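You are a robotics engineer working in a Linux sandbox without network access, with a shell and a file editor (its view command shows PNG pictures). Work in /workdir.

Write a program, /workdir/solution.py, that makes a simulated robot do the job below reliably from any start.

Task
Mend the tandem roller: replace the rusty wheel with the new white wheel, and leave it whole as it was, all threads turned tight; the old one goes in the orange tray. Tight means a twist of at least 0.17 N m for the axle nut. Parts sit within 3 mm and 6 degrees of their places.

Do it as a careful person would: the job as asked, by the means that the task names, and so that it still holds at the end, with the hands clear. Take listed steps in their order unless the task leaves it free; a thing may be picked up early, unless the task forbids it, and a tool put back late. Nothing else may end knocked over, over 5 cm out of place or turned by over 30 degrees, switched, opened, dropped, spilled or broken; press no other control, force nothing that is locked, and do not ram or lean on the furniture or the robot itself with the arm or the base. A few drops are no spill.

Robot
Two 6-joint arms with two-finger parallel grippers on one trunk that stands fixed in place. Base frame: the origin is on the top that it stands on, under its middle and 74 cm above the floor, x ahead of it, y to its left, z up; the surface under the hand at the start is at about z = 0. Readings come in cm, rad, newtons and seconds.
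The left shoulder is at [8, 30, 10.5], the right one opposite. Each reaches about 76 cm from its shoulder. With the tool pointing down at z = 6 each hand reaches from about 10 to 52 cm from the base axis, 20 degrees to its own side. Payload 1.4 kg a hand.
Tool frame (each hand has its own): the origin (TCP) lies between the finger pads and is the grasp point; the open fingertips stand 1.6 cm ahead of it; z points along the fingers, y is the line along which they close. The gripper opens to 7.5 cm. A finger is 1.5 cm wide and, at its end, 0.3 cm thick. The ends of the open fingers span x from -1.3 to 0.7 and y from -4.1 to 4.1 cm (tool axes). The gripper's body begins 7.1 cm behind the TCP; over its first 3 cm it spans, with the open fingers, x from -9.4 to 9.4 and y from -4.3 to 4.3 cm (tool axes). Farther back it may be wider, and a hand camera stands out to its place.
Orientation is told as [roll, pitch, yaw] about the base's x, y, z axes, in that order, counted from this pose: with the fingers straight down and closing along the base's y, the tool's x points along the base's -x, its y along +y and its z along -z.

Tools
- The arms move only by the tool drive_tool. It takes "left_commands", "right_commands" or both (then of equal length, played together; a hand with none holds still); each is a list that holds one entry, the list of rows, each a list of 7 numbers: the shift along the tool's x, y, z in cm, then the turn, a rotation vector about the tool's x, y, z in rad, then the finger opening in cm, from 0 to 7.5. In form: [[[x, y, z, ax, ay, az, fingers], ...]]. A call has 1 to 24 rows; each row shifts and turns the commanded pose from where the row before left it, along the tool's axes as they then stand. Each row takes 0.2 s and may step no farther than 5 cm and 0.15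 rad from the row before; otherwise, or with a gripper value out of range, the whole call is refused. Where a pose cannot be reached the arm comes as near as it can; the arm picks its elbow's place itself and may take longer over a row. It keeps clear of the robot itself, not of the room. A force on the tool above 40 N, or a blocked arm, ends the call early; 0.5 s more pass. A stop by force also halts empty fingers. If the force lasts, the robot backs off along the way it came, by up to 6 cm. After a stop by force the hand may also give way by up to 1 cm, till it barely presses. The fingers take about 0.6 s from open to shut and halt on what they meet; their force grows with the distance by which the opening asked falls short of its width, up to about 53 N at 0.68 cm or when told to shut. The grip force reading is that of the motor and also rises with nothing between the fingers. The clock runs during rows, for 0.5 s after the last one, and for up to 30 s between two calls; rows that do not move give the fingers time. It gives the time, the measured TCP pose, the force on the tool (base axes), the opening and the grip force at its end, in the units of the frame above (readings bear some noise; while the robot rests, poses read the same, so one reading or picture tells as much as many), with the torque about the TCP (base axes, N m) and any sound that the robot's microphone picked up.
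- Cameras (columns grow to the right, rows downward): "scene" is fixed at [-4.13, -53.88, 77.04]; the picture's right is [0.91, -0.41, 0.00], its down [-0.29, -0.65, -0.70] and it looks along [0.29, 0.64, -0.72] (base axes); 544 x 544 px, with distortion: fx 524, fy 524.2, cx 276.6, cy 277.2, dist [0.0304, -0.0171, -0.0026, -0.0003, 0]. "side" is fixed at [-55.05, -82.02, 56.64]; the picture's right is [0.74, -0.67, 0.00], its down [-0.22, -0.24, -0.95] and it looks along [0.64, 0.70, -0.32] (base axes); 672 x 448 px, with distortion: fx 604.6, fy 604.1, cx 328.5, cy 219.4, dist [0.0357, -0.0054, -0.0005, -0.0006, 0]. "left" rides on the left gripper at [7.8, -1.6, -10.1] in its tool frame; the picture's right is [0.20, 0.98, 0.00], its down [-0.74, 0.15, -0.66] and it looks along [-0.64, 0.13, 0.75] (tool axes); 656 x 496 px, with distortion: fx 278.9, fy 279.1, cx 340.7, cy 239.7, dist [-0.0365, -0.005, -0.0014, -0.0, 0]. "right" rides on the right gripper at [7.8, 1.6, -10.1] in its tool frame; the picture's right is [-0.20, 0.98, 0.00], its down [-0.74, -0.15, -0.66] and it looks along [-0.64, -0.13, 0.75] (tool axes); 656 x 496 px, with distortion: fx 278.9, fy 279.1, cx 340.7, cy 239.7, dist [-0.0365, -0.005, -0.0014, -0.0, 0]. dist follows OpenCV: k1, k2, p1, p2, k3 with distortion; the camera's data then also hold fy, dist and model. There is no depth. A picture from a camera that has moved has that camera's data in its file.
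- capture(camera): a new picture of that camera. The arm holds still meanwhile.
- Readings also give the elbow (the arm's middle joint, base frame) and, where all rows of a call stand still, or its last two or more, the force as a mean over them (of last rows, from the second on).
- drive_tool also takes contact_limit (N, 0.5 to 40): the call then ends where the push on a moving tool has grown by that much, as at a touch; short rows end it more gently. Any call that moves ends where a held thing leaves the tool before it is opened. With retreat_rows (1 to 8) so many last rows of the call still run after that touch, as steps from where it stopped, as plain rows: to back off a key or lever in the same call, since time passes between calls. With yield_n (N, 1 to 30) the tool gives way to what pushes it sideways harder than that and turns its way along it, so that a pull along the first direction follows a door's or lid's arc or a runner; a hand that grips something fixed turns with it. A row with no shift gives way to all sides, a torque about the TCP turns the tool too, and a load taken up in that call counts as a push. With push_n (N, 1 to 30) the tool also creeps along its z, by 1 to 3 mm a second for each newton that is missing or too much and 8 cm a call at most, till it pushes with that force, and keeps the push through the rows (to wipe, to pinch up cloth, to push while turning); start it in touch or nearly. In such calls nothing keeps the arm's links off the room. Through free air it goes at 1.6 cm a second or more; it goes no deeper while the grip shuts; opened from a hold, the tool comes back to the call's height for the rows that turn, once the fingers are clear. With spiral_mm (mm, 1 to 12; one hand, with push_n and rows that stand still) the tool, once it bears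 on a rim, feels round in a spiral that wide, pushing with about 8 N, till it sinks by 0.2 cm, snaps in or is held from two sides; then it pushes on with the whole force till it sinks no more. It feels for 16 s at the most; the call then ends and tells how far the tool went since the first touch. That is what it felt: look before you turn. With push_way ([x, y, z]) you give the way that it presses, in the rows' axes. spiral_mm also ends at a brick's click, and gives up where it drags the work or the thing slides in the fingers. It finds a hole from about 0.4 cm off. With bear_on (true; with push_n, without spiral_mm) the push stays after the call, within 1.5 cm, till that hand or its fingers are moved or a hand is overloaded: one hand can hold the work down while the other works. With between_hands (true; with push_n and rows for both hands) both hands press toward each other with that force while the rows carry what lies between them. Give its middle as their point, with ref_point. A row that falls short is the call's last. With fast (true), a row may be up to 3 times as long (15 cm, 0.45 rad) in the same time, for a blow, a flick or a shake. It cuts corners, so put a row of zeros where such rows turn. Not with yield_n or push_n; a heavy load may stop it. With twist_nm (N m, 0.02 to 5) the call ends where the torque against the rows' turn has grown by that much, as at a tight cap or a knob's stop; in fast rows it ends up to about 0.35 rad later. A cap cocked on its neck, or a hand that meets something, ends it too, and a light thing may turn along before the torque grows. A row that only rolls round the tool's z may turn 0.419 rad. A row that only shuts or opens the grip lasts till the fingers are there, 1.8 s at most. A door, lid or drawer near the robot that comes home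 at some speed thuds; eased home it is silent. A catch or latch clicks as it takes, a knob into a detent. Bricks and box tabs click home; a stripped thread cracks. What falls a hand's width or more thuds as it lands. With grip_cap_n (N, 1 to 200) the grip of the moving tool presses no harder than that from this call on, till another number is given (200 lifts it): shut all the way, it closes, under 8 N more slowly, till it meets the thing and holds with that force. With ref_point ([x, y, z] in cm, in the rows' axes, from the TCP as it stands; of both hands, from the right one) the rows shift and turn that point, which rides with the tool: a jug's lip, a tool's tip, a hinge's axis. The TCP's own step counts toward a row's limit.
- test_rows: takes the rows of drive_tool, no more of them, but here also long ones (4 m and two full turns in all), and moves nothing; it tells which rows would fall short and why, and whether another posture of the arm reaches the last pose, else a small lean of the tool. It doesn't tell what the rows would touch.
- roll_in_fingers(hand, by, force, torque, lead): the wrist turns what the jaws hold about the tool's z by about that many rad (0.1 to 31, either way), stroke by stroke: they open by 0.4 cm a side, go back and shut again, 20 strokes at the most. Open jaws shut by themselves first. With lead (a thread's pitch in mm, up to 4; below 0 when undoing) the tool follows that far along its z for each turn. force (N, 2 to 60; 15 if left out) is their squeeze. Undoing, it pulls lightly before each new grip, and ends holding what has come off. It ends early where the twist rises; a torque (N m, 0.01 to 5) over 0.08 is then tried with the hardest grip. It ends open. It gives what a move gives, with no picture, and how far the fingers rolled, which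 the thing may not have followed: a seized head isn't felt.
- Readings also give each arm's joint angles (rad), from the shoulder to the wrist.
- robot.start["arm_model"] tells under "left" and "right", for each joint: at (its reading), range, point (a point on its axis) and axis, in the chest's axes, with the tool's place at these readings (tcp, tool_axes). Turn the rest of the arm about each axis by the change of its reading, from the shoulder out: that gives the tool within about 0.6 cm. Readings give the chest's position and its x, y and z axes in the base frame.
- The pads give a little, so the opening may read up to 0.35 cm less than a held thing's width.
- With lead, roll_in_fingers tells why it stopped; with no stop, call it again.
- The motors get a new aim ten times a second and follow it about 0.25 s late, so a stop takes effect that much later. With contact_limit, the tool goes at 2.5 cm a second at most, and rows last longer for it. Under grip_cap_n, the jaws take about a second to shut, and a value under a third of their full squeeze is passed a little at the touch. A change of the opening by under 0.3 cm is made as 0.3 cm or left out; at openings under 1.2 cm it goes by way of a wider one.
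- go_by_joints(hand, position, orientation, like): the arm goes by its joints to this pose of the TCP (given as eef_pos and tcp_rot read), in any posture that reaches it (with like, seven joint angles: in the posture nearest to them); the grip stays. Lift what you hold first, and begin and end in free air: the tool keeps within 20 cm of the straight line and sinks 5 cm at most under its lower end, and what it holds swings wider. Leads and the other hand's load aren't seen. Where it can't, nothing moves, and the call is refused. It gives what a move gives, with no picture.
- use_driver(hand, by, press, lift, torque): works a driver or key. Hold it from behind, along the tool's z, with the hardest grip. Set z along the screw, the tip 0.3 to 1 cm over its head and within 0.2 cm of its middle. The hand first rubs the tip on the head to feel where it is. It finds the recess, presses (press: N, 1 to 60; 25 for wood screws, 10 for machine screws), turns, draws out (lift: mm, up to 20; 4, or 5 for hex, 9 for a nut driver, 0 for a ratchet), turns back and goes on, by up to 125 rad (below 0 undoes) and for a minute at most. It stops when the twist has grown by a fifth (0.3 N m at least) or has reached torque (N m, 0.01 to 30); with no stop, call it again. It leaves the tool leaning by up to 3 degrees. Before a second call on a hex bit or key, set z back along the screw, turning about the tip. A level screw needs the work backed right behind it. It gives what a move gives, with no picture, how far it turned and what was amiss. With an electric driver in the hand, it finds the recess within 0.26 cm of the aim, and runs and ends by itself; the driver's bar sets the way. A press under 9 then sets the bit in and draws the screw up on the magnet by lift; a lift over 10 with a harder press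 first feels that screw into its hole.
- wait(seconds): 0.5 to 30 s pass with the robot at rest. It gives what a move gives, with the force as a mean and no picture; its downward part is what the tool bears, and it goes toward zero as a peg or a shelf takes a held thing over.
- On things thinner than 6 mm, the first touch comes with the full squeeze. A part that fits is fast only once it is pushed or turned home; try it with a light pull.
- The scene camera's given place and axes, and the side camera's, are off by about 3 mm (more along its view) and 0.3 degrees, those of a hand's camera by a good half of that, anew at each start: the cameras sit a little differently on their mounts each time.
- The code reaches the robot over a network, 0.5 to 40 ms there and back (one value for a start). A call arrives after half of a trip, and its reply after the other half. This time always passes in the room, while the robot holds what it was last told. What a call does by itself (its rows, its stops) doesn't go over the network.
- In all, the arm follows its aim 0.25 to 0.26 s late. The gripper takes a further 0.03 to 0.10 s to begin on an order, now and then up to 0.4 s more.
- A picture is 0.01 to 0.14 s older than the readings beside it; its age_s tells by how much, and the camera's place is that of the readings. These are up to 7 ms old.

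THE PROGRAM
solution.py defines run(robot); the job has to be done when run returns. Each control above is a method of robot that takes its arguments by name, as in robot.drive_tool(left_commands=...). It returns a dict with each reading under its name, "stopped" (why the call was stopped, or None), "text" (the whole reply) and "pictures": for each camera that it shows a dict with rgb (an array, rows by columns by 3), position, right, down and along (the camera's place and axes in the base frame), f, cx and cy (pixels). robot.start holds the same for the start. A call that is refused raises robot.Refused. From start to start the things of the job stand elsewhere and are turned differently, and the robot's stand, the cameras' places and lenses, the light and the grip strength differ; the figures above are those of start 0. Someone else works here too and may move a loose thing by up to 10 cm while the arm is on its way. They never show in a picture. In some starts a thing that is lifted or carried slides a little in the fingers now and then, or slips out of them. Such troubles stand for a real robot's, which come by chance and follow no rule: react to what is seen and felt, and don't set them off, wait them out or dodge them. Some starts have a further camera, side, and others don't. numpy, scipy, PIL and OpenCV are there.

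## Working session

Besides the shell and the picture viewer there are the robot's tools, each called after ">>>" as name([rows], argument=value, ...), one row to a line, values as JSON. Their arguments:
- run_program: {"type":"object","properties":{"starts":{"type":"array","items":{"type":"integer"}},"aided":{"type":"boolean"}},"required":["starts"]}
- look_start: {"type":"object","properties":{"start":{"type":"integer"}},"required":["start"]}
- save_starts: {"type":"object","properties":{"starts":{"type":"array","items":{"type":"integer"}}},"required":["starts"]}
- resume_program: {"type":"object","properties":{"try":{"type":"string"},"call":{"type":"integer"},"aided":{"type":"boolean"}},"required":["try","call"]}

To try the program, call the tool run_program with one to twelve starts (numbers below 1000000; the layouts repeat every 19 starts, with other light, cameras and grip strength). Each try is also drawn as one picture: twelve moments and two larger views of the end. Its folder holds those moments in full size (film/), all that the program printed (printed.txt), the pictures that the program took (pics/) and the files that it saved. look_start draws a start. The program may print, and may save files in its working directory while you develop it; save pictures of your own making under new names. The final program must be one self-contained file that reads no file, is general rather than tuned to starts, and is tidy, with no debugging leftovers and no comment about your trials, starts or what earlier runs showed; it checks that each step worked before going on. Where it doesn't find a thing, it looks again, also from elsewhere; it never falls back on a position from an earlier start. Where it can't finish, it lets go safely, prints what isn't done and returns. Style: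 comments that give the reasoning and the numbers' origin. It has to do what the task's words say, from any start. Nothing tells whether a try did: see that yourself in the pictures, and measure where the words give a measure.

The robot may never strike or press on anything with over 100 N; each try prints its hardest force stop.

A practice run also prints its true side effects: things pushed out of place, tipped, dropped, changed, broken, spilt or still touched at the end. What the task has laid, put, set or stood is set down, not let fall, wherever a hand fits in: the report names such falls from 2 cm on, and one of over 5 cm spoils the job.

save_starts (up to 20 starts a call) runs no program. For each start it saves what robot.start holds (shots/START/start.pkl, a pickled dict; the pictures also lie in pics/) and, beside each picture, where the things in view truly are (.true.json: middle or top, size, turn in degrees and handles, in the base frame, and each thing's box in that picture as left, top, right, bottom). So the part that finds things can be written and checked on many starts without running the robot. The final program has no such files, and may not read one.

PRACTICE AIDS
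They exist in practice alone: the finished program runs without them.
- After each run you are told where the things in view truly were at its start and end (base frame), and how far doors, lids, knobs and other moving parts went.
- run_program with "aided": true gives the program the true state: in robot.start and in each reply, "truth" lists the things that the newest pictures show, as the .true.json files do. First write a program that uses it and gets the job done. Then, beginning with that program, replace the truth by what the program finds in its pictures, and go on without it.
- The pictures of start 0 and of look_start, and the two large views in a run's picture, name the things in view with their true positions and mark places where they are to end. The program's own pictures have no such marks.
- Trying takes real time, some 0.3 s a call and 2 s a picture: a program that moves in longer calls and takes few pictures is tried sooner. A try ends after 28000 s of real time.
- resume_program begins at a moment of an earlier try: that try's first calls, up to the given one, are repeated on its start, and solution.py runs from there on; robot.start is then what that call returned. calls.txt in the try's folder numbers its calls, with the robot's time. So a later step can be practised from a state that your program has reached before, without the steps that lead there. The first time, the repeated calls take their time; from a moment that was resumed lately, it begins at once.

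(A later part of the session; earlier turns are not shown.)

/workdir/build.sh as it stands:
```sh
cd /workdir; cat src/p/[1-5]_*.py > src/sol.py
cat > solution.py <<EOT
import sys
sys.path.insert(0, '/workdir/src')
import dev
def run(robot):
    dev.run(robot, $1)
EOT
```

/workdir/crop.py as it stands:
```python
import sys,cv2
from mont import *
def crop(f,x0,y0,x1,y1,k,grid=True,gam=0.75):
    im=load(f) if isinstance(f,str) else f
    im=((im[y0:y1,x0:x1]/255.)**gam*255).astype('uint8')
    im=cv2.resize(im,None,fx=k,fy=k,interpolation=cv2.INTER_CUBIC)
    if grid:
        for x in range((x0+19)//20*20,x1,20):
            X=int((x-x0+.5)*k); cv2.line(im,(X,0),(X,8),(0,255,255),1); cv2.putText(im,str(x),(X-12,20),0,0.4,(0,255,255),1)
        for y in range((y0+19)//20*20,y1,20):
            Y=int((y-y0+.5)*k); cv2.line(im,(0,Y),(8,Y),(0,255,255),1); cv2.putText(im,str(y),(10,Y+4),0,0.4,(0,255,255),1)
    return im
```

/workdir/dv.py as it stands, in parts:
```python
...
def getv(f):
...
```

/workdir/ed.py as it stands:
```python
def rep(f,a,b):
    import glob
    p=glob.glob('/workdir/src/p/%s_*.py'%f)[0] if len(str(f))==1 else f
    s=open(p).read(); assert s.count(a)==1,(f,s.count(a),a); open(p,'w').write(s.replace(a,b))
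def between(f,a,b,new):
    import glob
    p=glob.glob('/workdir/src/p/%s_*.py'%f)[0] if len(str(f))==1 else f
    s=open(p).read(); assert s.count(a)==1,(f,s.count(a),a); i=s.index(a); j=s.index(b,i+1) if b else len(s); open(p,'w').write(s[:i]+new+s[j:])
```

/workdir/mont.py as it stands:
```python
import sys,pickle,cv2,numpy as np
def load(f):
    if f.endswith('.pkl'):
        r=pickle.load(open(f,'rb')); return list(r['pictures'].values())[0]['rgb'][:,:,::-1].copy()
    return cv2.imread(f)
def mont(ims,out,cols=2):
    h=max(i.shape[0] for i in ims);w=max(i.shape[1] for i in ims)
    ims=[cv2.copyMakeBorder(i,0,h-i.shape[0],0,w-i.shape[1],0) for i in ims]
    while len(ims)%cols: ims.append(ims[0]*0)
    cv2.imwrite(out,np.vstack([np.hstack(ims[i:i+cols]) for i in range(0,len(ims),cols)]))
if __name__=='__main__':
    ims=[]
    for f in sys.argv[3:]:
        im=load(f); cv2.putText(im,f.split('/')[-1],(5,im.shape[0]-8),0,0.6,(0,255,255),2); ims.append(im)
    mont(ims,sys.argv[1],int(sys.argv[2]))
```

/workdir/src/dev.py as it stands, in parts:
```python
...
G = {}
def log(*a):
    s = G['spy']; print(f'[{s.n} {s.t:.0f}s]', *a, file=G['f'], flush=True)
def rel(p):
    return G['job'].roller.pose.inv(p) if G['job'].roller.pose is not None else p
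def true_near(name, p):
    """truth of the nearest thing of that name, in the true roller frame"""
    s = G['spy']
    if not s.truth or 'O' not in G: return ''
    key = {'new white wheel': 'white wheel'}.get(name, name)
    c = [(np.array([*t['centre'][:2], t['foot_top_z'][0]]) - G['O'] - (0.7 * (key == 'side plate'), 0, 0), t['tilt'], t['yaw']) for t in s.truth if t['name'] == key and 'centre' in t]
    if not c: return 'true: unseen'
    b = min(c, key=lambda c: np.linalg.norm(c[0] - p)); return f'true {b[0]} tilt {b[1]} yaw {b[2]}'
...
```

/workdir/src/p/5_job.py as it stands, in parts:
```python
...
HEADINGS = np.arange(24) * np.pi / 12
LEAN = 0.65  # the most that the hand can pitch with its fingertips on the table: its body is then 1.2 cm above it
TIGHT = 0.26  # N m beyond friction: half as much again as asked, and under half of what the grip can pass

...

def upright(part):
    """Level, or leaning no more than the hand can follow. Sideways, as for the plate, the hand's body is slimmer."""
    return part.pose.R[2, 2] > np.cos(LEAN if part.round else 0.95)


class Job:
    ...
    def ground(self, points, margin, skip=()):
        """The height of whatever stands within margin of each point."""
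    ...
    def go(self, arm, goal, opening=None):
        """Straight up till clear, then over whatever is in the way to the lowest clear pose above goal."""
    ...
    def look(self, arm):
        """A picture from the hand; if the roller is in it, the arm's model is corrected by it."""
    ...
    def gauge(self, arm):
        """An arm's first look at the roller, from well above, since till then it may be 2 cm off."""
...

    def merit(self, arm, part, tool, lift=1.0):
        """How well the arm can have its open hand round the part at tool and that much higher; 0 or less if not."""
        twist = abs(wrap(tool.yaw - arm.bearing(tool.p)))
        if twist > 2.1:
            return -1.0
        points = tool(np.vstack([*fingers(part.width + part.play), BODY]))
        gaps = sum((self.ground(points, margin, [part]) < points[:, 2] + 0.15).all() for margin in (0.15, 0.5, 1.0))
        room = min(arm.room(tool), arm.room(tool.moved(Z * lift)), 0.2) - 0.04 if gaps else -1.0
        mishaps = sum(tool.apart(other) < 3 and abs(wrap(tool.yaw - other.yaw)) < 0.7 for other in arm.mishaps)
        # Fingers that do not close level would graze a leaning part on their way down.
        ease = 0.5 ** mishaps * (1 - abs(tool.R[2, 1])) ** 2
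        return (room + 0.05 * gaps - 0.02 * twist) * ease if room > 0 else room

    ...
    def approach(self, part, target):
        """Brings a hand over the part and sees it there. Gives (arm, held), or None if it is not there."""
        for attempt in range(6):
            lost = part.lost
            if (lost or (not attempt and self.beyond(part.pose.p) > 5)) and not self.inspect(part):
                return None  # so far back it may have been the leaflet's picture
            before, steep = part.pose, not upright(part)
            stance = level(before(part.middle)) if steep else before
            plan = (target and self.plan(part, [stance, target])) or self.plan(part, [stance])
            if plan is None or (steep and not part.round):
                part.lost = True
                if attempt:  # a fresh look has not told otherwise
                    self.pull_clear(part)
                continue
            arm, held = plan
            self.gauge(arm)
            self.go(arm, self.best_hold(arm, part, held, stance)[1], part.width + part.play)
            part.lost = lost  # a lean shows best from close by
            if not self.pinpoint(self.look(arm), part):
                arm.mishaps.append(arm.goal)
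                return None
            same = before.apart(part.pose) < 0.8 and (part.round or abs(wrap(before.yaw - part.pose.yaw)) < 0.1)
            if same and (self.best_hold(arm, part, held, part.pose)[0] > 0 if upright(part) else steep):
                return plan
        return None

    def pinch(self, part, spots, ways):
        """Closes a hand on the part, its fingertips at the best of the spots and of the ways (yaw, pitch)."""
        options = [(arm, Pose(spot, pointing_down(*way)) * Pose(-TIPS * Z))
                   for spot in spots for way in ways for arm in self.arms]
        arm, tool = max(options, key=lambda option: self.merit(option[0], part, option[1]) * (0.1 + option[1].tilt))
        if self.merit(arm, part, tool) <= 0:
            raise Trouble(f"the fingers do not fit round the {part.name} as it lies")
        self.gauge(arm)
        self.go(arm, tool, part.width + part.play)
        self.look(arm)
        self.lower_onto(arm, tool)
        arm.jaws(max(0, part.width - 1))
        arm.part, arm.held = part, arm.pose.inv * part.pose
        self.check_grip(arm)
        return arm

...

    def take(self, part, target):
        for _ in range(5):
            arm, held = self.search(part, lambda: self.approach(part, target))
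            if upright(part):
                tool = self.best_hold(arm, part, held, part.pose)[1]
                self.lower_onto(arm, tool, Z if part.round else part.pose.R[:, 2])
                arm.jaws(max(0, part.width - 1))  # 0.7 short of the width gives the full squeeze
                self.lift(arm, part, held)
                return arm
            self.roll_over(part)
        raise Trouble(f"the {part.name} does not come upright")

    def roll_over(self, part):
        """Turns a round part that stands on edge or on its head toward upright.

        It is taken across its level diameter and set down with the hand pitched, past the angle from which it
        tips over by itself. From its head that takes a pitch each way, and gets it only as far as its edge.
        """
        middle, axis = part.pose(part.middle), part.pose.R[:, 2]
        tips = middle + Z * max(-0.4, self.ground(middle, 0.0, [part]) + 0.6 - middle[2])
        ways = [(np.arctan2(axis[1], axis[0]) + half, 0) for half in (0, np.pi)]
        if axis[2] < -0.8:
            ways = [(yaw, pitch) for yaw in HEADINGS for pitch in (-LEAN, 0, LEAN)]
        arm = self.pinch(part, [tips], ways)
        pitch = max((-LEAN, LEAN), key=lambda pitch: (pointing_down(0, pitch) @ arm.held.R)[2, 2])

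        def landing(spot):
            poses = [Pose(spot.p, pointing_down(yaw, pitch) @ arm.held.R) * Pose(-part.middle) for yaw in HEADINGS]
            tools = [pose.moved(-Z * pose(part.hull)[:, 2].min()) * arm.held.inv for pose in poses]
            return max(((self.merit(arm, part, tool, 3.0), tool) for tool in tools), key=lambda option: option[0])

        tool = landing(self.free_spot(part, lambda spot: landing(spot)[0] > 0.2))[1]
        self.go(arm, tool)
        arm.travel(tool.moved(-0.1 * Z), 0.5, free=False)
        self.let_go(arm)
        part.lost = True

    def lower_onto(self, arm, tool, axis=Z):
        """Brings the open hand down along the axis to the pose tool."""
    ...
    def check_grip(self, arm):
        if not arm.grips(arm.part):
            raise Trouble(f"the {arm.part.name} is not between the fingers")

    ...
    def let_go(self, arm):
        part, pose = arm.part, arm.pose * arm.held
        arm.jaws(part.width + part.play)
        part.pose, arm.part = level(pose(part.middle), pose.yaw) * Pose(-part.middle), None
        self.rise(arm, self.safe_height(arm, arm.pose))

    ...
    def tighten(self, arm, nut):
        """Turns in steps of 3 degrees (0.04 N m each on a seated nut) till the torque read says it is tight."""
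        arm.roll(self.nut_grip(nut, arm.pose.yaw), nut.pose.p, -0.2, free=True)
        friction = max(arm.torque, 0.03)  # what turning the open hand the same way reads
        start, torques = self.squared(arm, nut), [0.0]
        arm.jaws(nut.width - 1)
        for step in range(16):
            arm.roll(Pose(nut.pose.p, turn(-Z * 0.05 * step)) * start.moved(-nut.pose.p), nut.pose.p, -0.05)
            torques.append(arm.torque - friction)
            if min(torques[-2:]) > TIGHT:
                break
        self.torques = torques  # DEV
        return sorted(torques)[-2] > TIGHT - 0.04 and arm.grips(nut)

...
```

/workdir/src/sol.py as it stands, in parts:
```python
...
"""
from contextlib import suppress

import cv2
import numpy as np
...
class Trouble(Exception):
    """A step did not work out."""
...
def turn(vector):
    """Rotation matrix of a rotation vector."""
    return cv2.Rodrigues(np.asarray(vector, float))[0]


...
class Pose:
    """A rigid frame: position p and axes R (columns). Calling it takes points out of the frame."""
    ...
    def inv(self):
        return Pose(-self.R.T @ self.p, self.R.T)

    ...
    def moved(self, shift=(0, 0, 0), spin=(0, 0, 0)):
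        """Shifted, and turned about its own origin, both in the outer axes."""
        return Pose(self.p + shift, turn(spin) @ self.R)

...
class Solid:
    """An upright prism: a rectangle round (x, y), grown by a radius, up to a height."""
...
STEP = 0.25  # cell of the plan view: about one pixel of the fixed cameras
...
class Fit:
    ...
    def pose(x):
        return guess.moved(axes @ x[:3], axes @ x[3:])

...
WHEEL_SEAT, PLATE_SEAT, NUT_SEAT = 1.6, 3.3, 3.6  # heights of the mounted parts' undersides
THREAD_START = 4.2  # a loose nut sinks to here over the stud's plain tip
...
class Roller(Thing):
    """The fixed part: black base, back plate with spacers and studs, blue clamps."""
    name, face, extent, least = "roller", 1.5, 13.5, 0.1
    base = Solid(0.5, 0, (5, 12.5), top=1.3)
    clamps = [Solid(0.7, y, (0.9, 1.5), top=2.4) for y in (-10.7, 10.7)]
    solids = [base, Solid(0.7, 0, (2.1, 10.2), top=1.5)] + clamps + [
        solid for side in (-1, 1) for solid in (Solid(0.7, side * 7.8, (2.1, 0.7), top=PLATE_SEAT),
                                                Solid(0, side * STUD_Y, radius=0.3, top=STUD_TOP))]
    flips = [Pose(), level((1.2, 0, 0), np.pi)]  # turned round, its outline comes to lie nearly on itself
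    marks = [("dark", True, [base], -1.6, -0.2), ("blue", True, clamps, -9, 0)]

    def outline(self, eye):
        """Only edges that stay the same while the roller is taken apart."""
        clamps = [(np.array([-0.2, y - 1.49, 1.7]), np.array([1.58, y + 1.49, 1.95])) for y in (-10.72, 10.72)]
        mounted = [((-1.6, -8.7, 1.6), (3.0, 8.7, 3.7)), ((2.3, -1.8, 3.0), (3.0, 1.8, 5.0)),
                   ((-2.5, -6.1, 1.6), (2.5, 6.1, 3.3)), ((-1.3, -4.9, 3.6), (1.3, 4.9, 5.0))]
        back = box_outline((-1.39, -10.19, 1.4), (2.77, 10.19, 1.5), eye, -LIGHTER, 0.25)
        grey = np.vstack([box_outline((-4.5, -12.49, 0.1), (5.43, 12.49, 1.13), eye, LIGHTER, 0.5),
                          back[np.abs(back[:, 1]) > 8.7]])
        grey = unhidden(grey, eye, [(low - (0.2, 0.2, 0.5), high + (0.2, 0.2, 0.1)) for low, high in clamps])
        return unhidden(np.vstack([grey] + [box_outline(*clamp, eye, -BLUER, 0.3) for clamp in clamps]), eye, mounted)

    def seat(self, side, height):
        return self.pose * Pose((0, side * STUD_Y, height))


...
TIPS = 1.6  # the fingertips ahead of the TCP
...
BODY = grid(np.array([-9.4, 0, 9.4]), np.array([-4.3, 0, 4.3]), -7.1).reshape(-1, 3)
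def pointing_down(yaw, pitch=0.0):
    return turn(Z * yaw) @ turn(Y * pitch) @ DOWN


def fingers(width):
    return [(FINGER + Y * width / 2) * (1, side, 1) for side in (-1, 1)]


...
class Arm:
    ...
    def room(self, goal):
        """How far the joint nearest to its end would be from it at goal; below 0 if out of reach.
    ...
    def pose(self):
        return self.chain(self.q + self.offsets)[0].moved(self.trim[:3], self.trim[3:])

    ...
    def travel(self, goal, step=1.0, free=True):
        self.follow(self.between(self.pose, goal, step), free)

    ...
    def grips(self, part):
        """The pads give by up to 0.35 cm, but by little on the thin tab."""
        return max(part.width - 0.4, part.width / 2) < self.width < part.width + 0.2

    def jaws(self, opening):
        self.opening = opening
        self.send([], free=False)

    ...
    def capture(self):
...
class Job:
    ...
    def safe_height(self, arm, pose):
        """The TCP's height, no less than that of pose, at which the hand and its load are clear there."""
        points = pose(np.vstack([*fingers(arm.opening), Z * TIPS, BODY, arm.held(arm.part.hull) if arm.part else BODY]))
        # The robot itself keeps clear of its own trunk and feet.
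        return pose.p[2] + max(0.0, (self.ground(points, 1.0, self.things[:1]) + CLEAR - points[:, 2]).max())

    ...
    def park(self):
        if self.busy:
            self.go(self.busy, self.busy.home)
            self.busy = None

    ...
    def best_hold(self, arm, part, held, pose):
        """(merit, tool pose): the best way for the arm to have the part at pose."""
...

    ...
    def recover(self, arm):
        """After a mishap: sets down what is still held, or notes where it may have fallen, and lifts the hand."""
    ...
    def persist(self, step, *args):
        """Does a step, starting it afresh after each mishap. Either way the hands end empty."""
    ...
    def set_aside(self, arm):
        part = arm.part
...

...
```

```bash
cd /workdir && cp -r src/p tmp/p_037 && cat > tmp/e1.py <<'EOF'
import sys; sys.path.insert(0,'/workdir')
from ed import *
rep(3,"base = Solid(0.5, 0, (5, 12.5), top=1.3)","base = Solid(0.5, 0, (5, 12.5), top=1.2)")
rep(5,"TIGHT = 0.26  # N m beyond friction: half as much again as asked, and under half of what the grip can pass",
 "TIGHT = 0.3  # N m beyond friction: the 0.17 asked with room for the reading's doubt; half of what the grip can pass")
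rep(5,"return sorted(torques)[-2] > TIGHT - 0.04 and arm.grips(nut)","return sorted(torques)[-2] > 0.8 * TIGHT and arm.grips(nut)")
rep(5,'''    def merit(self, arm, part, tool, lift=1.0):''','''    def merit(self, arm, part, tool, lift=1.0, play=None):''')
rep(5,'''points = tool(np.vstack([*fingers(part.width + part.play), BODY]))''','''points = tool(np.vstack([*fingers(part.width + (play or part.play)), BODY]))''')
rep(5,'''                if attempt:  # a fresh look has not told otherwise
                    self.pull_clear(part)
''','''                if attempt:  # a fresh look has not told otherwise
                    (self.roll_over if part.round else self.pull_clear)(part)
''')
between(5,"    def pinch(self, part, spots, ways):","    def take(self, part, target):",'''    def pinch(self, part, *choices):
        """Closes a hand on the part, at the best tool pose of the first choice that leaves the fingers room.

        At need they open by only 0.4 cm a side, little more than the arm strays.
        """
        for tools, play in product(choices, (part.play, 0.8)):
            merit, arm, tool = max(((self.merit(arm, part, tool, play=play), arm, tool)
                                    for tool in tools for arm in self.arms), key=lambda option: option[0])
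            if merit > 0:
                self.gauge(arm)
                self.go(arm, tool, part.width + play)
                self.look(arm)
                self.lower_onto(arm, tool)
                arm.jaws(max(0, part.width - 1))
                arm.part, arm.held = part, arm.pose.inv * part.pose
                self.check_grip(arm)
                return arm
        raise Trouble(f"the fingers do not fit round the {part.name} as it lies")

    def pull_clear(self, plate):
        """Slides the hemmed-in plate toward the open table by its tab's top 0.3 cm, which stand above base and nuts.

        The tab may also be taken off its middle, and with the outer finger close to it.
        """
        spots = [plate.pose((plate.tips[0] + x, y, plate.solids[-1].top)) - 0.3 * Z
                 for x in (0, -0.35, -0.6) for y in (0, -1.2, 1.2)]
        shift = min((turn(Z * yaw) @ X * 2.5 for yaw in HEADINGS),
                    key=lambda shift: self.ground(plate.pose(plate.hull) + shift, 1.5, [plate]).sum())
        arm = self.pinch(plate, grips(spots, plate.pose.yaw + np.array([-0.5, 0.5]) * np.pi))
        arm.travel(arm.pose.moved(shift), 0.4, free=False)
        self.let_go(arm)

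''')
between(5,"    def roll_over(self, part):","        def landing(spot):",'''    def roll_over(self, part):
        """Lays a round part that is hemmed in, on edge or on its head on the open table, and nearer to upright.

        It is taken across its level diameter and set down with the hand pitched, past the angle from which it
        tips over by itself. From its head that takes a pitch each way, and gets it only as far as its edge.
        """
        middle, axis = part.pose(part.middle), part.pose.R[:, 2]
        low = middle + Z * max(-0.4, self.ground(middle, 0.0, [part]) + 0.3 - middle[2])
        high = middle + Z * (part.solids[0].top - part.middle[2] - 0.3)
        yaws = np.arctan2(axis[1], axis[0]) + HEADINGS[np.abs(np.sin(HEADINGS)) * np.sin(part.pose.tilt) < 0.2]
        choices = [grips([low], yaws), grips([low], yaws, product((-0.25, 0, 0.25), (-0.35, 0, 0.35)))]
        if part.pose.tilt < LEAN:
            choices += [grips([high], yaws, product((-0.25, 0, 0.25), (-0.35, 0, 0.35)))]
        if axis[2] < -0.8 and low[2] < 1:  # with the fingers' lowest corners at its middle, or it shoots out of them
            choices.insert(0, grips([low], yaws, [(-LEAN, 0.56), (LEAN, -0.56)]))
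        arm = self.pinch(part, *choices)
        pitch = max(np.linspace(-LEAN, LEAN, 27), key=lambda pitch: (pointing_down(0, pitch) @ arm.held.R)[2, 2])

''')
rep(5,'''def upright(part):''','''def grips(spots, yaws, ways=((0, 0),)):
    """Tool poses with the fingertips at the spots. A way is a pitch, and the point of the tips' width that is meant."""
    return [Pose(spot, pointing_down(yaw, pitch)) * Pose((-x, 0, -TIPS))
            for spot, yaw, (pitch, x) in product(spots, yaws, ways)]


def upright(part):''')
rep(1,"from contextlib import suppress\n","from contextlib import suppress\nfrom itertools import product\n")
EOF
python3 tmp/e1.py && sed -i 's/^def grips(spots/def pinches(spots/; s/\([ \[(]\)grips(\[/\1pinches([/g; s/self.pinch(plate, grips(/self.pinch(plate, pinches(/' src/p/5_job.py && grep -n "grips(\|pinches(" src/p/5_job.py && awk 'length>120{print FILENAME": "FNR}' src/p/*
```

```text
14:def pinches(spots, yaws, ways=((0, 0),)):
368:        arm = self.pinch(plate, pinches(spots, plate.pose.yaw + np.array([-0.5, 0.5]) * np.pi))
394:        choices = [pinches([low], yaws), pinches([low], yaws, product((-0.25, 0, 0.25), (-0.35, 0, 0.35)))]
396:            choices += [pinches([high], yaws, product((-0.25, 0, 0.25), (-0.35, 0, 0.35)))]
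398:            choices.insert(0, pinches([low], yaws, [(-LEAN, 0.56), (LEAN, -0.56)]))
435:        if not arm.grips(arm.part):
545:        if arm.grips(part):
669:            if stop or not arm.grips(nut):
698:            if not arm.grips(nut):
725:        return sorted(torques)[-2] > 0.8 * TIGHT and arm.grips(nut)
```

```bash
cd /workdir && cat >> src/dev.py <<'EOF'
def torture(which, n=7):
    """drop a part again and again near the roller and have it cleared away"""
    def go(job):
        steps = job.steps(); G['limit'] = 1000
        rng = np.random.default_rng(int(abs(G['spy'].start['left_eef_pos'][0] * 100 + G['spy'].start['right_eef_pos'][2] * 1e4)))
        side = int(rng.choice([-1, 1])); todo = {'nut': [0, 1, 2 + (side < 0)], 'plate': range(5), 'wheel': range(6)}[which]
        for i in todo:
            G['step'] = i; log('=== STEP', i, steps[i][0]); job.persist(*steps[i][1:])
        part = {'nut': job.nuts[side > 0], 'plate': job.plate, 'wheel': job.spare}[which]
        if which == 'wheel':
            side = job.rusty_side; job.persist(job.discard_rusty)
        if which == 'plate': side = 0
        def drop():
            seat = job.roller.seat(side, {'nut': THREAD_START, 'plate': PLATE_SEAT, 'wheel': WHEEL_SEAT}[which])
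            arm = job.take(part, seat)
            if job.best_hold(arm, part, arm.held, seat)[0] <= 0: return job.set_aside(arm)
            tool = job.best_hold(arm, part, arm.held, seat)[1]
            a, r = rng.uniform(-1.2, 1.2), rng.uniform(0.5, 5.5)
            top = job.safe_height(arm, tool)
            goal = tool.moved(job.roller.pose.R @ np.array([-np.cos(a), np.sin(a), 0]) * r + Z * (top - tool.p[2] - 0.5 * max(0, r - 2.5)))
            job.go(arm, goal); o = arm.opening
            log('DROP', part.name, rel((arm.pose * arm.held).p))
            arm.robot.drive_tool(**{arm.side + '_commands': [[[0.] * 6 + [min(7.5, part.width + 0.8)]]]}); arm.told = part.width + 0.8
            arm.robot.wait(seconds=1); arm.jaws(o); G['spy'].capture(camera='scene')
            log('LANDED', true_near(part.name, rel((arm.pose * arm.held).p) * (1, 1, 0)))
            job.recover(arm)
        res = ''
        for k in range(n):
            t = G['spy'].t
            try:
                job.persist(drop); job.persist(job.clear_away, part)
                G['spy'].capture(camera='scene')
                log('PRINT CLEARED', k, round(G['spy'].t - t), 's', rel(part.pose.p), true_near(part.name, rel(part.pose.p))); res += '+'
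            except Trouble as e:
                log('PRINT NOT CLEARED', k, e); res += '-'; break
            if G['spy'].t > 1100: break
        job.park(); sol.print('done', res)
    return go
EOF
sh build.sh "only=dev.torture('nut', 10)" && python3 -c "
import sys; sys.path.insert(0,'/workdir')
from dv import *
import time,glob
f=sorted(glob.glob('runs/038_start315/v*left.pkl'))[-1]
v=getv(f); j=v.job
for a in j.arms: a.mishaps=[]
part=[n for n in j.nuts if n.pose.tilt>0.001 or n.lost][0]
print(j.roller.pose.inv(part.pose.p), part.pose.R[2,2])
class Stop(Exception): pass
def go(arm,tool,o=None): print(arm.side, j.roller.pose.inv(tool((0,0,TIPS))), np.degrees(tool.yaw), tool.tilt, o); raise Stop
j.go=go; t=time.time()
try: j.roll_over(part)
except Stop: pass
print(time.time()-t)
"
```

```text
[-3.09  1.81  2.63] -0.9996415214562854
left [-3.07  1.8   1.5 ] -152.24528673806634 3.332000937312528e-08 3.2
0.1494913101196289
```

>>> run_program(starts=[320,321,322,323,324,325,326,327,328,329,330,331], aided=true)

```text
start 320: the program ran to its end; ended at 1229 s after 789 calls; force stops 0; side effects: td nut1 on the floor; picture: runs/039_start320/film.png
truly, at the start (base frame, cm): white wheel middle [27.8, 4.6, 2.4], turned -90.0 degrees; white wheel middle [11.0, 7.1, 0.8], turned -127.0 degrees; side plate middle [28.5, 1.0, 4.1], turned -90.0 degrees; axle nut middle [27.8, 4.6, 4.2], turned -90.0 degrees; axle nut middle [27.8, -2.6, 4.2], turned -90.0 degrees; rusty wheel middle [27.8, -2.6, 2.4], turned -90.0 degrees; orange tray top [27.8, -22.5, 0.4], turned -90.0 degrees; orange tray middle [27.8, -22.5, 1.5], turned -90.0 degrees; plate gasket middle [30.8, -43.5, 2.0], turned 0.0 degrees; parts board middle [28.8, -46.5, 0.9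], turned -90.0 degrees; backplate middle [30.8, -50.7, 2.1], turned 0.0 degrees; plate nut middle [17.0, -40.7, 1.5], turned -90.0 degrees; leaflet middle [51.0, 0.0, 13.3], turned -91.0 degrees; thumb turn middle [17.0, -52.1, 1.9], turned -90.0 degrees; door offcut middle [32.8, -69.0, 3.2], turned -90.0 degrees; leaflet middle [53.9, -69.0, 13.3], turned -90.0 degrees
truly, at the end (base frame, cm): white wheel middle [27.8, 4.6, 2.4], turned -90.0 degrees; white wheel middle [11.0, 7.1, 0.8], turned -127.0 degrees; side plate middle [28.5, 1.0, 4.1], turned -90.0 degrees; axle nut middle [27.8, 4.6, 4.2], turned -90.0 degrees; rusty wheel middle [27.8, -2.6, 2.4], turned -90.0 degrees; orange tray top [26.2, -22.0, 0.4], turned -89.0 degrees; plate gasket middle [30.8, -43.5, 2.0], turned 0.0 degrees; orange tray middle [26.2, -22.0, 1.5], turned -89.0 degrees; parts board middle [28.8, -46.5, 0.9], turned -90.0 degrees; backplate middle [30.8, -50.7, 2.1], turned 0.0 degrees; plate nut middle [17.0, -40.7, 1.5], turned -90.0 degrees; leaflet middle [51.0, 0.0, 13.3], turned -91.0 degrees; thumb turn middle [17.0, -52.1, 1.9], turned -90.0 degrees; door offcut middle [32.8, -69.0, 3.2], turned -90.0 degrees; leaflet middle [53.9, -69.0, 13.3], turned -90.0 degrees
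done ++-

start 321: the program ran to its end; ended at 1290 s after 820 calls; force stops 0; side effects: td nut1 on the floor; picture: runs/039_start321/film.png
truly, at the start (base frame, cm): white wheel middle [37.8, 9.6, 2.4], turned -90.0 degrees; white wheel middle [21.5, 18.6, 0.8], turned 46.0 degrees; side plate middle [38.5, 6.0, 4.1], turned -90.0 degrees; axle nut middle [37.8, 9.6, 4.2], turned -90.0 degrees; axle nut middle [37.8, 2.4, 4.2], turned -90.0 degrees; rusty wheel middle [37.8, 2.4, 2.4], turned -90.0 degrees; orange tray top [37.8, -17.5, 0.4], turned -90.0 degrees; plate gasket middle [40.8, -38.5, 2.0], turned 0.0 degrees; orange tray middle [37.8, -17.5, 1.5], turned -90.0 degrees; parts board middle [38.8, -41.5, 0.9], turned -90.0 degrees; plate nut middle [27.0, -35.7, 1.5], turned -90.0 degrees; backplate middle [40.8, -45.7, 2.1], turned 0.0 degrees; plate nut middle [27.0, -41.3, 1.5], turned -90.0 degrees; thumb turn middle [27.0, -47.1, 1.9], turned -90.0 degrees; leaflet middle [62.1, 10.3, 13.3], turned -94.0 degrees; door offcut middle [42.8, -64.0, 3.2], turned -90.0 degrees
truly, at the end (base frame, cm): white wheel middle [37.8, 9.6, 2.4], turned -90.0 degrees; white wheel middle [21.5, 18.6, 0.8], turned 46.0 degrees; side plate middle [38.5, 6.0, 4.1], turned -90.0 degrees; axle nut middle [37.8, 9.6, 4.2], turned -90.0 degrees; rusty wheel middle [37.8, 2.4, 2.4], turned -90.0 degrees; orange tray top [37.8, -17.5, 0.4], turned -90.0 degrees; plate gasket middle [40.8, -38.5, 2.0], turned 0.0 degrees; parts board middle [38.8, -41.5, 0.9], turned -90.0 degrees; orange tray middle [37.8, -17.5, 1.5], turned -90.0 degrees; plate nut middle [27.0, -35.7, 1.5], turned -90.0 degrees; backplate middle [40.8, -45.7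, 2.1], turned 0.0 degrees; plate nut middle [27.0, -41.3, 1.5], turned -90.0 degrees; thumb turn middle [27.0, -47.1, 1.9], turned -90.0 degrees; leaflet middle [62.1, 10.3, 13.3], turned -94.0 degrees; door offcut middle [42.8, -64.0, 3.2], turned -90.0 degrees; leaflet middle [63.9, -64.0, 13.3], turned -90.0 degrees
done ++-

start 322: the program ran to its end; ended at 722 s after 518 calls; force stops 0; side effects: none; picture: runs/039_start322/film.png
truly, at the start (base frame, cm): white wheel middle [27.8, 9.6, 2.4], turned -90.0 degrees; white wheel middle [16.4, 13.4, 0.8], turned -51.0 degrees; side plate middle [28.5, 6.0, 4.1], turned -90.0 degrees; axle nut middle [27.8, 9.6, 4.2], turned -90.0 degrees; axle nut middle [27.8, 2.4, 4.2], turned -90.0 degrees; rusty wheel middle [27.8, 2.4, 2.4], turned -90.0 degrees; orange tray top [27.8, -17.5, 0.4], turned -90.0 degrees; plate gasket middle [30.8, -38.5, 2.0], turned 0.0 degrees; parts board middle [28.8, -41.5, 0.9], turned -90.0 degrees; orange tray middle [27.8, -17.5, 1.5], turned -90.0 degrees; backplate middle [30.8, -45.7, 2.1], turned 0.0 degrees; leaflet middle [48.8, 16.1, 13.3], turned -75.0 degrees; thumb turn middle [17.0, -47.1, 1.9], turned -90.0 degrees; door offcut middle [32.8, -64.0, 3.2], turned -90.0 degrees; leaflet middle [53.9, -64.0, 13.3], turned -90.0 degrees
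truly, at the end (base frame, cm): white wheel middle [27.9, 9.6, 2.4], turned -103.0 degrees; white wheel middle [16.4, 13.4, 0.8], turned -51.0 degrees; side plate middle [28.5, 6.0, 4.1], turned -90.0 degrees; axle nut middle [18.7, 7.2, 0.7], turned -132.0 degrees; axle nut middle [27.8, 2.4, 4.2], turned -90.0 degrees; rusty wheel middle [27.8, 2.4, 2.4], turned -90.0 degrees; orange tray top [27.6, -18.6, 0.4], turned -89.0 degrees; plate gasket middle [30.8, -38.5, 2.0], turned 0.0 degrees; parts board middle [28.8, -41.5, 0.9], turned -90.0 degrees; orange tray middle [27.6, -18.6, 1.5], turned -89.0 degrees; backplate middle [30.8, -45.7, 2.1], turned 0.0 degrees; leaflet middle [48.8, 16.1, 13.3], turned -75.0 degrees; plate nut middle [17.0, -35.7, 1.5], turned -90.0 degrees; plate nut middle [17.0, -41.3, 1.5], turned -90.0 degrees; thumb turn middle [17.0, -47.1, 1.9], turned -90.0 degrees; leaflet middle [53.9, -64.0, 13.3], turned -90.0 degrees
done ++++++++++

start 323: the program ran to its end; ended at 1721 s after 1086 calls; force stops 0; side effects: none; picture: runs/039_start323/film.png
truly, at the start (base frame, cm): white wheel middle [32.8, 4.6, 2.4], turned -90.0 degrees; white wheel middle [18.0, 23.2, 0.8], turned -49.0 degrees; side plate middle [33.5, 1.0, 4.1], turned -90.0 degrees; axle nut middle [32.8, 4.6, 4.2], turned -90.0 degrees; axle nut middle [32.8, -2.6, 4.2], turned -90.0 degrees; rusty wheel middle [32.8, -2.6, 2.4], turned -90.0 degrees; orange tray top [32.8, -22.5, 0.4], turned -90.0 degrees; orange tray middle [32.8, -22.5, 1.5], turned -90.0 degrees; plate gasket middle [35.8, -43.5, 2.0], turned 0.0 degrees; parts board middle [33.8, -46.5, 0.9], turned -90.0 degrees; plate nut middle [22.0, -40.7, 1.5],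 turned -90.0 degrees; backplate middle [35.8, -50.7, 2.1], turned 0.0 degrees; plate nut middle [22.0, -46.3, 1.5], turned -90.0 degrees; leaflet middle [59.7, 1.9, 13.3], turned -90.0 degrees; door offcut middle [37.8, -69.0, 3.2], turned -90.0 degrees; leaflet middle [58.9, -69.0, 13.3], turned -90.0 degrees
truly, at the end (base frame, cm): white wheel middle [32.8, 4.6, 2.4], turned -90.0 degrees; white wheel middle [18.0, 23.2, 0.8], turned -49.0 degrees; side plate middle [33.5, 1.0, 4.1], turned -90.0 degrees; axle nut middle [32.8, 4.6, 4.2], turned -90.0 degrees; axle nut middle [12.7, 29.2, 1.2], turned 99.0 degrees; rusty wheel middle [32.8, -2.6, 2.4], turned -90.0 degrees; orange tray top [32.8, -22.5, 0.4], turned -90.0 degrees; orange tray middle [32.8, -22.5, 1.5], turned -90.0 degrees; plate gasket middle [35.8, -43.5, 2.0], turned 0.0 degrees; parts board middle [33.8, -46.5, 0.9], turned -90.0 degrees; plate nut middle [22.0, -40.7, 1.5], turned -90.0 degrees; backplate middle [35.8, -50.7, 2.1], turned 0.0 degrees; plate nut middle [22.0, -46.3, 1.5], turned -90.0 degrees; leaflet middle [59.7, 1.9, 13.3], turned -90.0 degrees; door offcut middle [37.8, -69.0, 3.2], turned -90.0 degrees; leaflet middle [58.9, -69.0, 13.3], turned -90.0 degrees
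done +++++++-

start 324: the program ran to its end; ended at 603 s after 418 calls; force stops 0; side effects: none; picture: runs/039_start324/film.png
truly, at the start (base frame, cm): white wheel middle [37.8, 9.6, 2.4], turned -90.0 degrees; white wheel middle [26.7, 9.3, 0.8], turned -147.0 degrees; side plate middle [38.5, 6.0, 4.1], turned -90.0 degrees; axle nut middle [37.8, 9.6, 4.2], turned -90.0 degrees; axle nut middle [37.8, 2.4, 4.2], turned -90.0 degrees; rusty wheel middle [37.8, 2.4, 2.4], turned -90.0 degrees; orange tray top [37.8, -17.5, 0.4], turned -90.0 degrees; plate gasket middle [40.8, -38.5, 2.0], turned 0.0 degrees; orange tray middle [37.8, -17.5, 1.5], turned -90.0 degrees; parts board middle [38.8, -41.5, 0.9], turned -90.0 degrees; plate nut middle [27.0, -35.7, 1.5], turned -90.0 degrees; backplate middle [40.8, -45.7, 2.1], turned 0.0 degrees; plate nut middle [27.0, -41.3, 1.5], turned -90.0 degrees; thumb turn middle [27.0, -47.1, 1.9], turned -90.0 degrees; leaflet middle [61.5, -1.4, 13.3], turned -91.0 degrees; door offcut middle [42.8, -64.0, 3.2], turned -90.0 degrees
truly, at the end (base frame, cm): white wheel middle [37.8, 9.6, 2.4], turned -90.0 degrees; white wheel middle [26.8, 9.2, 0.8], turned -145.0 degrees; side plate middle [38.5, 6.0, 4.1], turned -90.0 degrees; axle nut middle [35.5, 6.5, 2.4], turned -90.0 degrees; axle nut middle [37.8, 2.4, 4.2], turned -91.0 degrees; rusty wheel middle [37.8, 2.4, 2.4], turned -90.0 degrees; orange tray top [37.8, -17.5, 0.4], turned -90.0 degrees; plate gasket middle [40.8, -38.5, 2.0], turned 0.0 degrees; orange tray middle [37.8, -17.5, 1.5], turned -90.0 degrees; parts board middle [38.8, -41.5, 0.9], turned -90.0 degrees; plate nut middle [27.0, -35.7, 1.5], turned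 -90.0 degrees; backplate middle [40.8, -45.7, 2.1], turned 0.0 degrees; plate nut middle [27.0, -41.3, 1.5], turned -90.0 degrees; thumb turn middle [27.0, -47.1, 1.9], turned -90.0 degrees; leaflet middle [61.5, -1.4, 13.3], turned -91.0 degrees; door offcut middle [42.8, -64.0, 3.2], turned -90.0 degrees
done ++++++-

start 325: the program ran to its end; ended at 1569 s after 1014 calls; force stops 0; side effects: none; picture: runs/039_start325/film.png
truly, at the start (base frame, cm): white wheel middle [27.8, 4.6, 2.4], turned -90.0 degrees; white wheel middle [12.4, 9.2, 0.8], turned 175.0 degrees; side plate middle [28.5, 1.0, 4.1], turned -90.0 degrees; axle nut middle [27.8, 4.6, 4.2], turned -90.0 degrees; axle nut middle [27.8, -2.6, 4.2], turned -90.0 degrees; rusty wheel middle [27.8, -2.6, 2.4], turned -90.0 degrees; orange tray top [27.8, -22.5, 0.4], turned -90.0 degrees; orange tray middle [27.8, -22.5, 1.5], turned -90.0 degrees; leaflet middle [50.8, 13.8, 13.3], turned -90.0 degrees; plate gasket middle [30.8, -43.5, 2.0], turned 0.0 degrees; parts board middle [28.8, -46.5, 0.9], turned -90.0 degrees; backplate middle [30.8, -50.7, 2.1], turned 0.0 degrees; plate nut middle [17.0, -40.7, 1.5], turned -90.0 degrees; plate nut middle [17.0, -46.3, 1.5], turned -90.0 degrees; thumb turn middle [17.0, -52.1, 1.9], turned -90.0 degrees; door offcut middle [32.8, -69.0, 3.2], turned -90.0 degrees
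truly, at the end (base frame, cm): white wheel middle [27.8, 4.6, 2.4], turned -90.0 degrees; white wheel middle [12.4, 9.2, 0.8], turned 175.0 degrees; side plate middle [28.5, 1.0, 4.1], turned -90.0 degrees; axle nut middle [27.8, 4.6, 4.2], turned -90.0 degrees; axle nut middle [4.8, 3.4, 1.2], turned -166.0 degrees; rusty wheel middle [27.8, -2.6, 2.4], turned -91.0 degrees; orange tray top [27.8, -22.5, 0.4], turned -90.0 degrees; orange tray middle [27.8, -22.5, 1.5], turned -90.0 degrees; plate gasket middle [30.8, -43.5, 2.0], turned 0.0 degrees; leaflet middle [50.8, 13.8, 13.3], turned -90.0 degrees; parts board middle [28.8, -46.5, 0.9], turned -90.0 degrees; backplate middle [30.8, -50.7, 2.1], turned 0.0 degrees; plate nut middle [17.0, -40.7, 1.5], turned -90.0 degrees; plate nut middle [17.0, -46.3, 1.5], turned -90.0 degrees; thumb turn middle [17.0, -52.1, 1.9], turned -90.0 degrees; door offcut middle [32.8, -69.0, 3.2], turned -90.0 degrees
done +++++-

start 326: the program ran to its end; ended at 521 s after 324 calls; force stops 0; side effects: none; picture: runs/039_start326/film.png
truly, at the start (base frame, cm): white wheel middle [32.8, 4.6, 2.4], turned -90.0 degrees; white wheel middle [13.1, 2.0, 0.8], turned 92.0 degrees; side plate middle [33.5, 1.0, 4.1], turned -90.0 degrees; axle nut middle [32.8, 4.6, 4.2], turned -90.0 degrees; axle nut middle [32.8, -2.6, 4.2], turned -90.0 degrees; rusty wheel middle [32.8, -2.6, 2.4], turned -90.0 degrees; orange tray top [32.8, -22.5, 0.4], turned -90.0 degrees; orange tray middle [32.8, -22.5, 1.5], turned -90.0 degrees; plate gasket middle [35.8, -43.5, 2.0], turned 0.0 degrees; parts board middle [33.8, -46.5, 0.9], turned -90.0 degrees; plate nut middle [22.0, -40.7, 1.5], turned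 -90.0 degrees; backplate middle [35.8, -50.7, 2.1], turned 0.0 degrees; leaflet middle [54.3, 7.4, 13.3], turned -85.0 degrees; plate nut middle [22.0, -46.3, 1.5], turned -90.0 degrees; thumb turn middle [22.0, -52.1, 1.9], turned -90.0 degrees; door offcut middle [37.8, -69.0, 3.2], turned -90.0 degrees
truly, at the end (base frame, cm): white wheel middle [32.8, 4.6, 2.4], turned -90.0 degrees; white wheel middle [13.1, 2.0, 0.8], turned 92.0 degrees; side plate middle [33.5, 1.0, 4.1], turned -90.0 degrees; axle nut middle [15.5, 26.3, 1.2], turned 113.0 degrees; axle nut middle [32.8, -2.6, 4.2], turned -90.0 degrees; rusty wheel middle [32.8, -2.6, 2.4], turned -90.0 degrees; orange tray top [32.8, -22.5, 0.4], turned -90.0 degrees; orange tray middle [32.8, -22.5, 1.5], turned -90.0 degrees; plate gasket middle [35.8, -43.5, 2.0], turned 0.0 degrees; parts board middle [33.8, -46.5, 0.9], turned -90.0 degrees; plate nut middle [22.0, -40.7, 1.5], turned -90.0 degrees; backplate middle [35.8, -50.7, 2.1], turned 0.0 degrees; leaflet middle [54.3, 7.4, 13.3], turned -85.0 degrees; plate nut middle [22.0, -46.3, 1.5], turned -90.0 degrees; thumb turn middle [22.0, -52.1, 1.9], turned -90.0 degrees; door offcut middle [37.8, -69.0, 3.2], turned -90.0 degrees
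done ++-

start 327: the program ran to its end; ended at 308 s after 226 calls; force stops 0; side effects: none; picture: runs/039_start327/film.png
truly, at the start (base frame, cm): white wheel middle [32.8, 14.6, 2.4], turned -90.0 degrees; white wheel middle [42.8, 15.4, 0.8], turned -155.0 degrees; side plate middle [33.5, 11.0, 4.1], turned -90.0 degrees; axle nut middle [32.8, 14.6, 4.2], turned -90.0 degrees; axle nut middle [32.8, 7.4, 4.2], turned -90.0 degrees; rusty wheel middle [32.8, 7.4, 2.4], turned -90.0 degrees; orange tray top [32.8, -12.5, 0.4], turned -90.0 degrees; plate gasket middle [35.8, -33.5, 2.0], turned 0.0 degrees; parts board middle [33.8, -36.5, 0.9], turned -90.0 degrees; backplate middle [35.8, -40.7, 2.1], turned 0.0 degrees; plate nut middle [22.0, -30.7, 1.5], turned -90.0 degrees; leaflet middle [59.3, 19.6, 13.3], turned -91.0 degrees; orange tray middle [32.8, -12.5, 1.5], turned -90.0 degrees; plate nut middle [22.0, -36.3, 1.5], turned -90.0 degrees; thumb turn middle [22.0, -42.1, 1.9], turned -90.0 degrees; door offcut middle [37.8, -59.0, 3.2], turned -90.0 degrees
truly, at the end (base frame, cm): white wheel middle [32.9, 14.6, 2.4], turned -89.0 degrees; white wheel middle [42.8, 15.4, 0.8], turned -155.0 degrees; side plate middle [33.5, 11.0, 4.1], turned -90.0 degrees; axle nut middle [30.3, 16.7, 2.4], turned 73.0 degrees; axle nut middle [32.8, 7.4, 4.2], turned -90.0 degrees; rusty wheel middle [32.8, 7.4, 2.4], turned -90.0 degrees; orange tray top [32.8, -12.5, 0.4], turned -90.0 degrees; plate gasket middle [35.8, -33.5, 2.0], turned 0.0 degrees; parts board middle [33.8, -36.5, 0.9], turned -90.0 degrees; backplate middle [35.8, -40.7, 2.1], turned 0.0 degrees; leaflet middle [59.3, 19.6, 13.3], turned -91.0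 degrees; plate nut middle [22.0, -30.7, 1.5], turned -90.0 degrees; orange tray middle [32.8, -12.5, 1.5], turned -90.0 degrees; plate nut middle [22.0, -36.3, 1.5], turned -90.0 degrees; thumb turn middle [22.0, -42.1, 1.9], turned -90.0 degrees; door offcut middle [37.8, -59.0, 3.2], turned -90.0 degrees
done +++-

start 328: the program ran to its end; ended at 196 s after 100 calls; force stops 0; side effects: none; picture: runs/039_start328/film.png
truly, at the start (base frame, cm): white wheel middle [27.8, 4.6, 2.4], turned -90.0 degrees; white wheel middle [35.9, 10.5, 0.8], turned 82.0 degrees; side plate middle [28.5, 1.0, 4.1], turned -90.0 degrees; axle nut middle [27.8, 4.6, 4.2], turned -90.0 degrees; axle nut middle [27.8, -2.6, 4.2], turned -90.0 degrees; rusty wheel middle [27.8, -2.6, 2.4], turned -90.0 degrees; orange tray top [27.8, -22.5, 0.4], turned -90.0 degrees; orange tray middle [27.8, -22.5, 1.5], turned -90.0 degrees; plate gasket middle [30.8, -43.5, 2.0], turned 0.0 degrees; parts board middle [28.8, -46.5, 0.9], turned -90.0 degrees; backplate middle [30.8, -50.7, 2.1], turned 0.0 degrees; plate nut middle [17.0, -40.7, 1.5], turned -90.0 degrees; leaflet middle [53.2, 2.9, 13.3], turned -89.0 degrees; plate nut middle [17.0, -46.3, 1.5], turned -90.0 degrees; door offcut middle [32.8, -69.0, 3.2], turned -90.0 degrees; leaflet middle [53.9, -69.0, 13.3], turned -90.0 degrees
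truly, at the end (base frame, cm): white wheel middle [27.8, 4.6, 2.4], turned -90.0 degrees; white wheel middle [35.9, 10.5, 0.8], turned 82.0 degrees; side plate middle [28.5, 1.0, 4.1], turned -90.0 degrees; axle nut middle [24.7, 3.3, 2.1], turned 35.0 degrees; axle nut middle [27.8, -2.6, 4.2], turned -90.0 degrees; rusty wheel middle [27.8, -2.6, 2.4], turned -90.0 degrees; orange tray top [27.8, -22.5, 0.4], turned -90.0 degrees; orange tray middle [27.8, -22.5, 1.5], turned -90.0 degrees; plate gasket middle [30.8, -43.5, 2.0], turned 0.0 degrees; parts board middle [28.8, -46.5, 0.9], turned -90.0 degrees; backplate middle [30.8, -50.7, 2.1], turned 0.0 degrees; plate nut middle [17.0, -40.7, 1.5], turned -90.0 degrees; leaflet middle [53.2, 2.9, 13.3], turned -89.0 degrees; plate nut middle [17.0, -46.3, 1.5], turned -90.0 degrees; thumb turn middle [17.0, -52.1, 1.9], turned -90.0 degrees; door offcut middle [32.8, -69.0, 3.2], turned -90.0 degrees
done -

start 329: the program ran to its end; ended at 266 s after 146 calls; force stops 0; side effects: none; picture: runs/039_start329/film.png
truly, at the start (base frame, cm): white wheel middle [32.8, 4.6, 2.4], turned -90.0 degrees; white wheel middle [21.1, 6.3, 0.8], turned -80.0 degrees; side plate middle [33.5, 1.0, 4.1], turned -90.0 degrees; axle nut middle [32.8, 4.6, 4.2], turned -90.0 degrees; axle nut middle [32.8, -2.6, 4.2], turned -90.0 degrees; rusty wheel middle [32.8, -2.6, 2.4], turned -90.0 degrees; orange tray top [32.8, -22.5, 0.4], turned -90.0 degrees; orange tray middle [32.8, -22.5, 1.5], turned -90.0 degrees; plate gasket middle [35.8, -43.5, 2.0], turned 0.0 degrees; leaflet middle [53.8, 11.7, 13.3], turned -77.0 degrees; parts board middle [33.8, -46.5, 0.9], turned -90.0 degrees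; plate nut middle [22.0, -40.7, 1.5], turned -90.0 degrees; backplate middle [35.8, -50.7, 2.1], turned 0.0 degrees; door offcut middle [37.8, -69.0, 3.2], turned -90.0 degrees; leaflet middle [58.9, -69.0, 13.3], turned -90.0 degrees
truly, at the end (base frame, cm): white wheel middle [32.8, 4.6, 2.4], turned -90.0 degrees; white wheel middle [21.1, 6.3, 0.8], turned -80.0 degrees; side plate middle [33.5, 1.0, 4.1], turned -90.0 degrees; axle nut middle [32.8, 4.6, 4.2], turned -90.0 degrees; axle nut middle [11.5, -18.0, 1.2], turned 44.0 degrees; rusty wheel middle [32.8, -2.6, 2.4], turned -90.0 degrees; orange tray top [32.8, -22.5, 0.4], turned -90.0 degrees; orange tray middle [32.8, -22.5, 1.5], turned -90.0 degrees; leaflet middle [53.8, 11.7, 13.3], turned -77.0 degrees; plate gasket middle [35.8, -43.5, 2.0], turned 0.0 degrees; parts board middle [33.8, -46.5, 0.9], turned -90.0 degrees; plate nut middle [22.0, -40.7, 1.5], turned -90.0 degrees; backplate middle [35.8, -50.7, 2.1], turned 0.0 degrees; plate nut middle [22.0, -46.3, 1.5], turned -90.0 degrees; thumb turn middle [22.0, -52.1, 1.9], turned -90.0 degrees; door offcut middle [37.8, -69.0, 3.2], turned -90.0 degrees
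done -

start 330: the program ran to its end; ended at 1103 s after 737 calls; force stops 0; side effects: none; picture: runs/039_start330/film.png
truly, at the start (base frame, cm): white wheel middle [37.8, 4.6, 2.4], turned -90.0 degrees; white wheel middle [26.6, -4.2, 0.8], turned -7.0 degrees; side plate middle [38.5, 1.0, 4.1], turned -90.0 degrees; axle nut middle [37.8, 4.6, 4.2], turned -90.0 degrees; axle nut middle [37.8, -2.6, 4.2], turned -90.0 degrees; rusty wheel middle [37.8, -2.6, 2.4], turned -90.0 degrees; orange tray top [37.8, -22.5, 0.4], turned -90.0 degrees; orange tray middle [37.8, -22.5, 1.5], turned -90.0 degrees; plate gasket middle [40.8, -43.5, 2.0], turned 0.0 degrees; plate nut middle [27.0, -40.7, 1.5], turned -90.0 degrees; parts board middle [38.8, -46.5, 0.9], turned -90.0 degrees; backplate middle [40.8, -50.7, 2.1], turned 0.0 degrees; plate nut middle [27.0, -46.3, 1.5], turned -90.0 degrees; thumb turn middle [27.0, -52.1, 1.9], turned -90.0 degrees; leaflet middle [60.5, -7.4, 13.3], turned -94.0 degrees; door offcut middle [42.8, -69.0, 3.2], turned -90.0 degrees
truly, at the end (base frame, cm): white wheel middle [37.9, 4.6, 2.4], turned -90.0 degrees; white wheel middle [26.3, -4.8, 0.8], turned -7.0 degrees; side plate middle [38.5, 1.0, 4.1], turned -90.0 degrees; axle nut middle [20.8, 2.4, 0.7], turned -119.0 degrees; axle nut middle [37.8, -2.6, 4.2], turned -90.0 degrees; rusty wheel middle [37.8, -2.6, 2.4], turned -90.0 degrees; orange tray top [37.8, -22.5, 0.4], turned -90.0 degrees; orange tray middle [37.8, -22.5, 1.5], turned -90.0 degrees; plate gasket middle [40.8, -43.5, 2.0], turned 0.0 degrees; plate nut middle [27.0, -40.7, 1.5], turned -90.0 degrees; parts board middle [38.8, -46.5, 0.9], turned -90.0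 degrees; backplate middle [40.8, -50.7, 2.1], turned 0.0 degrees; plate nut middle [27.0, -46.3, 1.5], turned -90.0 degrees; thumb turn middle [27.0, -52.1, 1.9], turned -90.0 degrees; leaflet middle [60.5, -7.4, 13.3], turned -94.0 degrees; door offcut middle [42.8, -69.0, 3.2], turned -90.0 degrees
done ++++++++++

start 331: the program ran to its end; ended at 1563 s after 1029 calls; force stops 0; side effects: none; picture: runs/039_start331/film.png
truly, at the start (base frame, cm): white wheel middle [32.8, 4.6, 2.4], turned -90.0 degrees; white wheel middle [22.0, 16.6, 0.8], turned 46.0 degrees; side plate middle [33.5, 1.0, 4.1], turned -90.0 degrees; axle nut middle [32.8, 4.6, 4.2], turned -90.0 degrees; axle nut middle [32.8, -2.6, 4.2], turned -90.0 degrees; rusty wheel middle [32.8, -2.6, 2.4], turned -90.0 degrees; orange tray top [32.8, -22.5, 0.4], turned -90.0 degrees; orange tray middle [32.8, -22.5, 1.5], turned -90.0 degrees; plate gasket middle [35.8, -43.5, 2.0], turned 0.0 degrees; parts board middle [33.8, -46.5, 0.9], turned -90.0 degrees; plate nut middle [22.0, -40.7, 1.5], turned -90.0 degrees; backplate middle [35.8, -50.7, 2.1], turned 0.0 degrees; plate nut middle [22.0, -46.3, 1.5], turned -90.0 degrees; leaflet middle [57.4, 6.4, 13.3], turned -97.0 degrees; thumb turn middle [22.0, -52.1, 1.9], turned -90.0 degrees; door offcut middle [37.8, -69.0, 3.2], turned -90.0 degrees
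truly, at the end (base frame, cm): white wheel middle [32.8, 4.6, 2.4], turned -90.0 degrees; white wheel middle [22.0, 16.6, 0.8], turned 46.0 degrees; side plate middle [33.5, 1.0, 4.1], turned -90.0 degrees; axle nut middle [32.8, 4.6, 4.2], turned -90.0 degrees; axle nut middle [5.7, -1.7, 1.2], turned 155.0 degrees; rusty wheel middle [32.8, -2.6, 2.4], turned -90.0 degrees; orange tray top [32.3, -22.7, 0.4], turned -90.0 degrees; orange tray middle [32.3, -22.7, 1.5], turned -90.0 degrees; plate gasket middle [35.8, -43.5, 2.0], turned 0.0 degrees; parts board middle [33.8, -46.5, 0.9], turned -90.0 degrees; backplate middle [35.8, -50.7, 2.1], turned 0.0 degrees; plate nut middle [22.0, -40.7, 1.5], turned -90.0 degrees; plate nut middle [22.0, -46.3, 1.5], turned -90.0 degrees; leaflet middle [57.4, 6.4, 13.3], turned -97.0 degrees; thumb turn middle [22.0, -52.1, 1.9], turned -90.0 degrees; door offcut middle [37.8, -69.0, 3.2], turned -90.0 degrees
done +++++-
```

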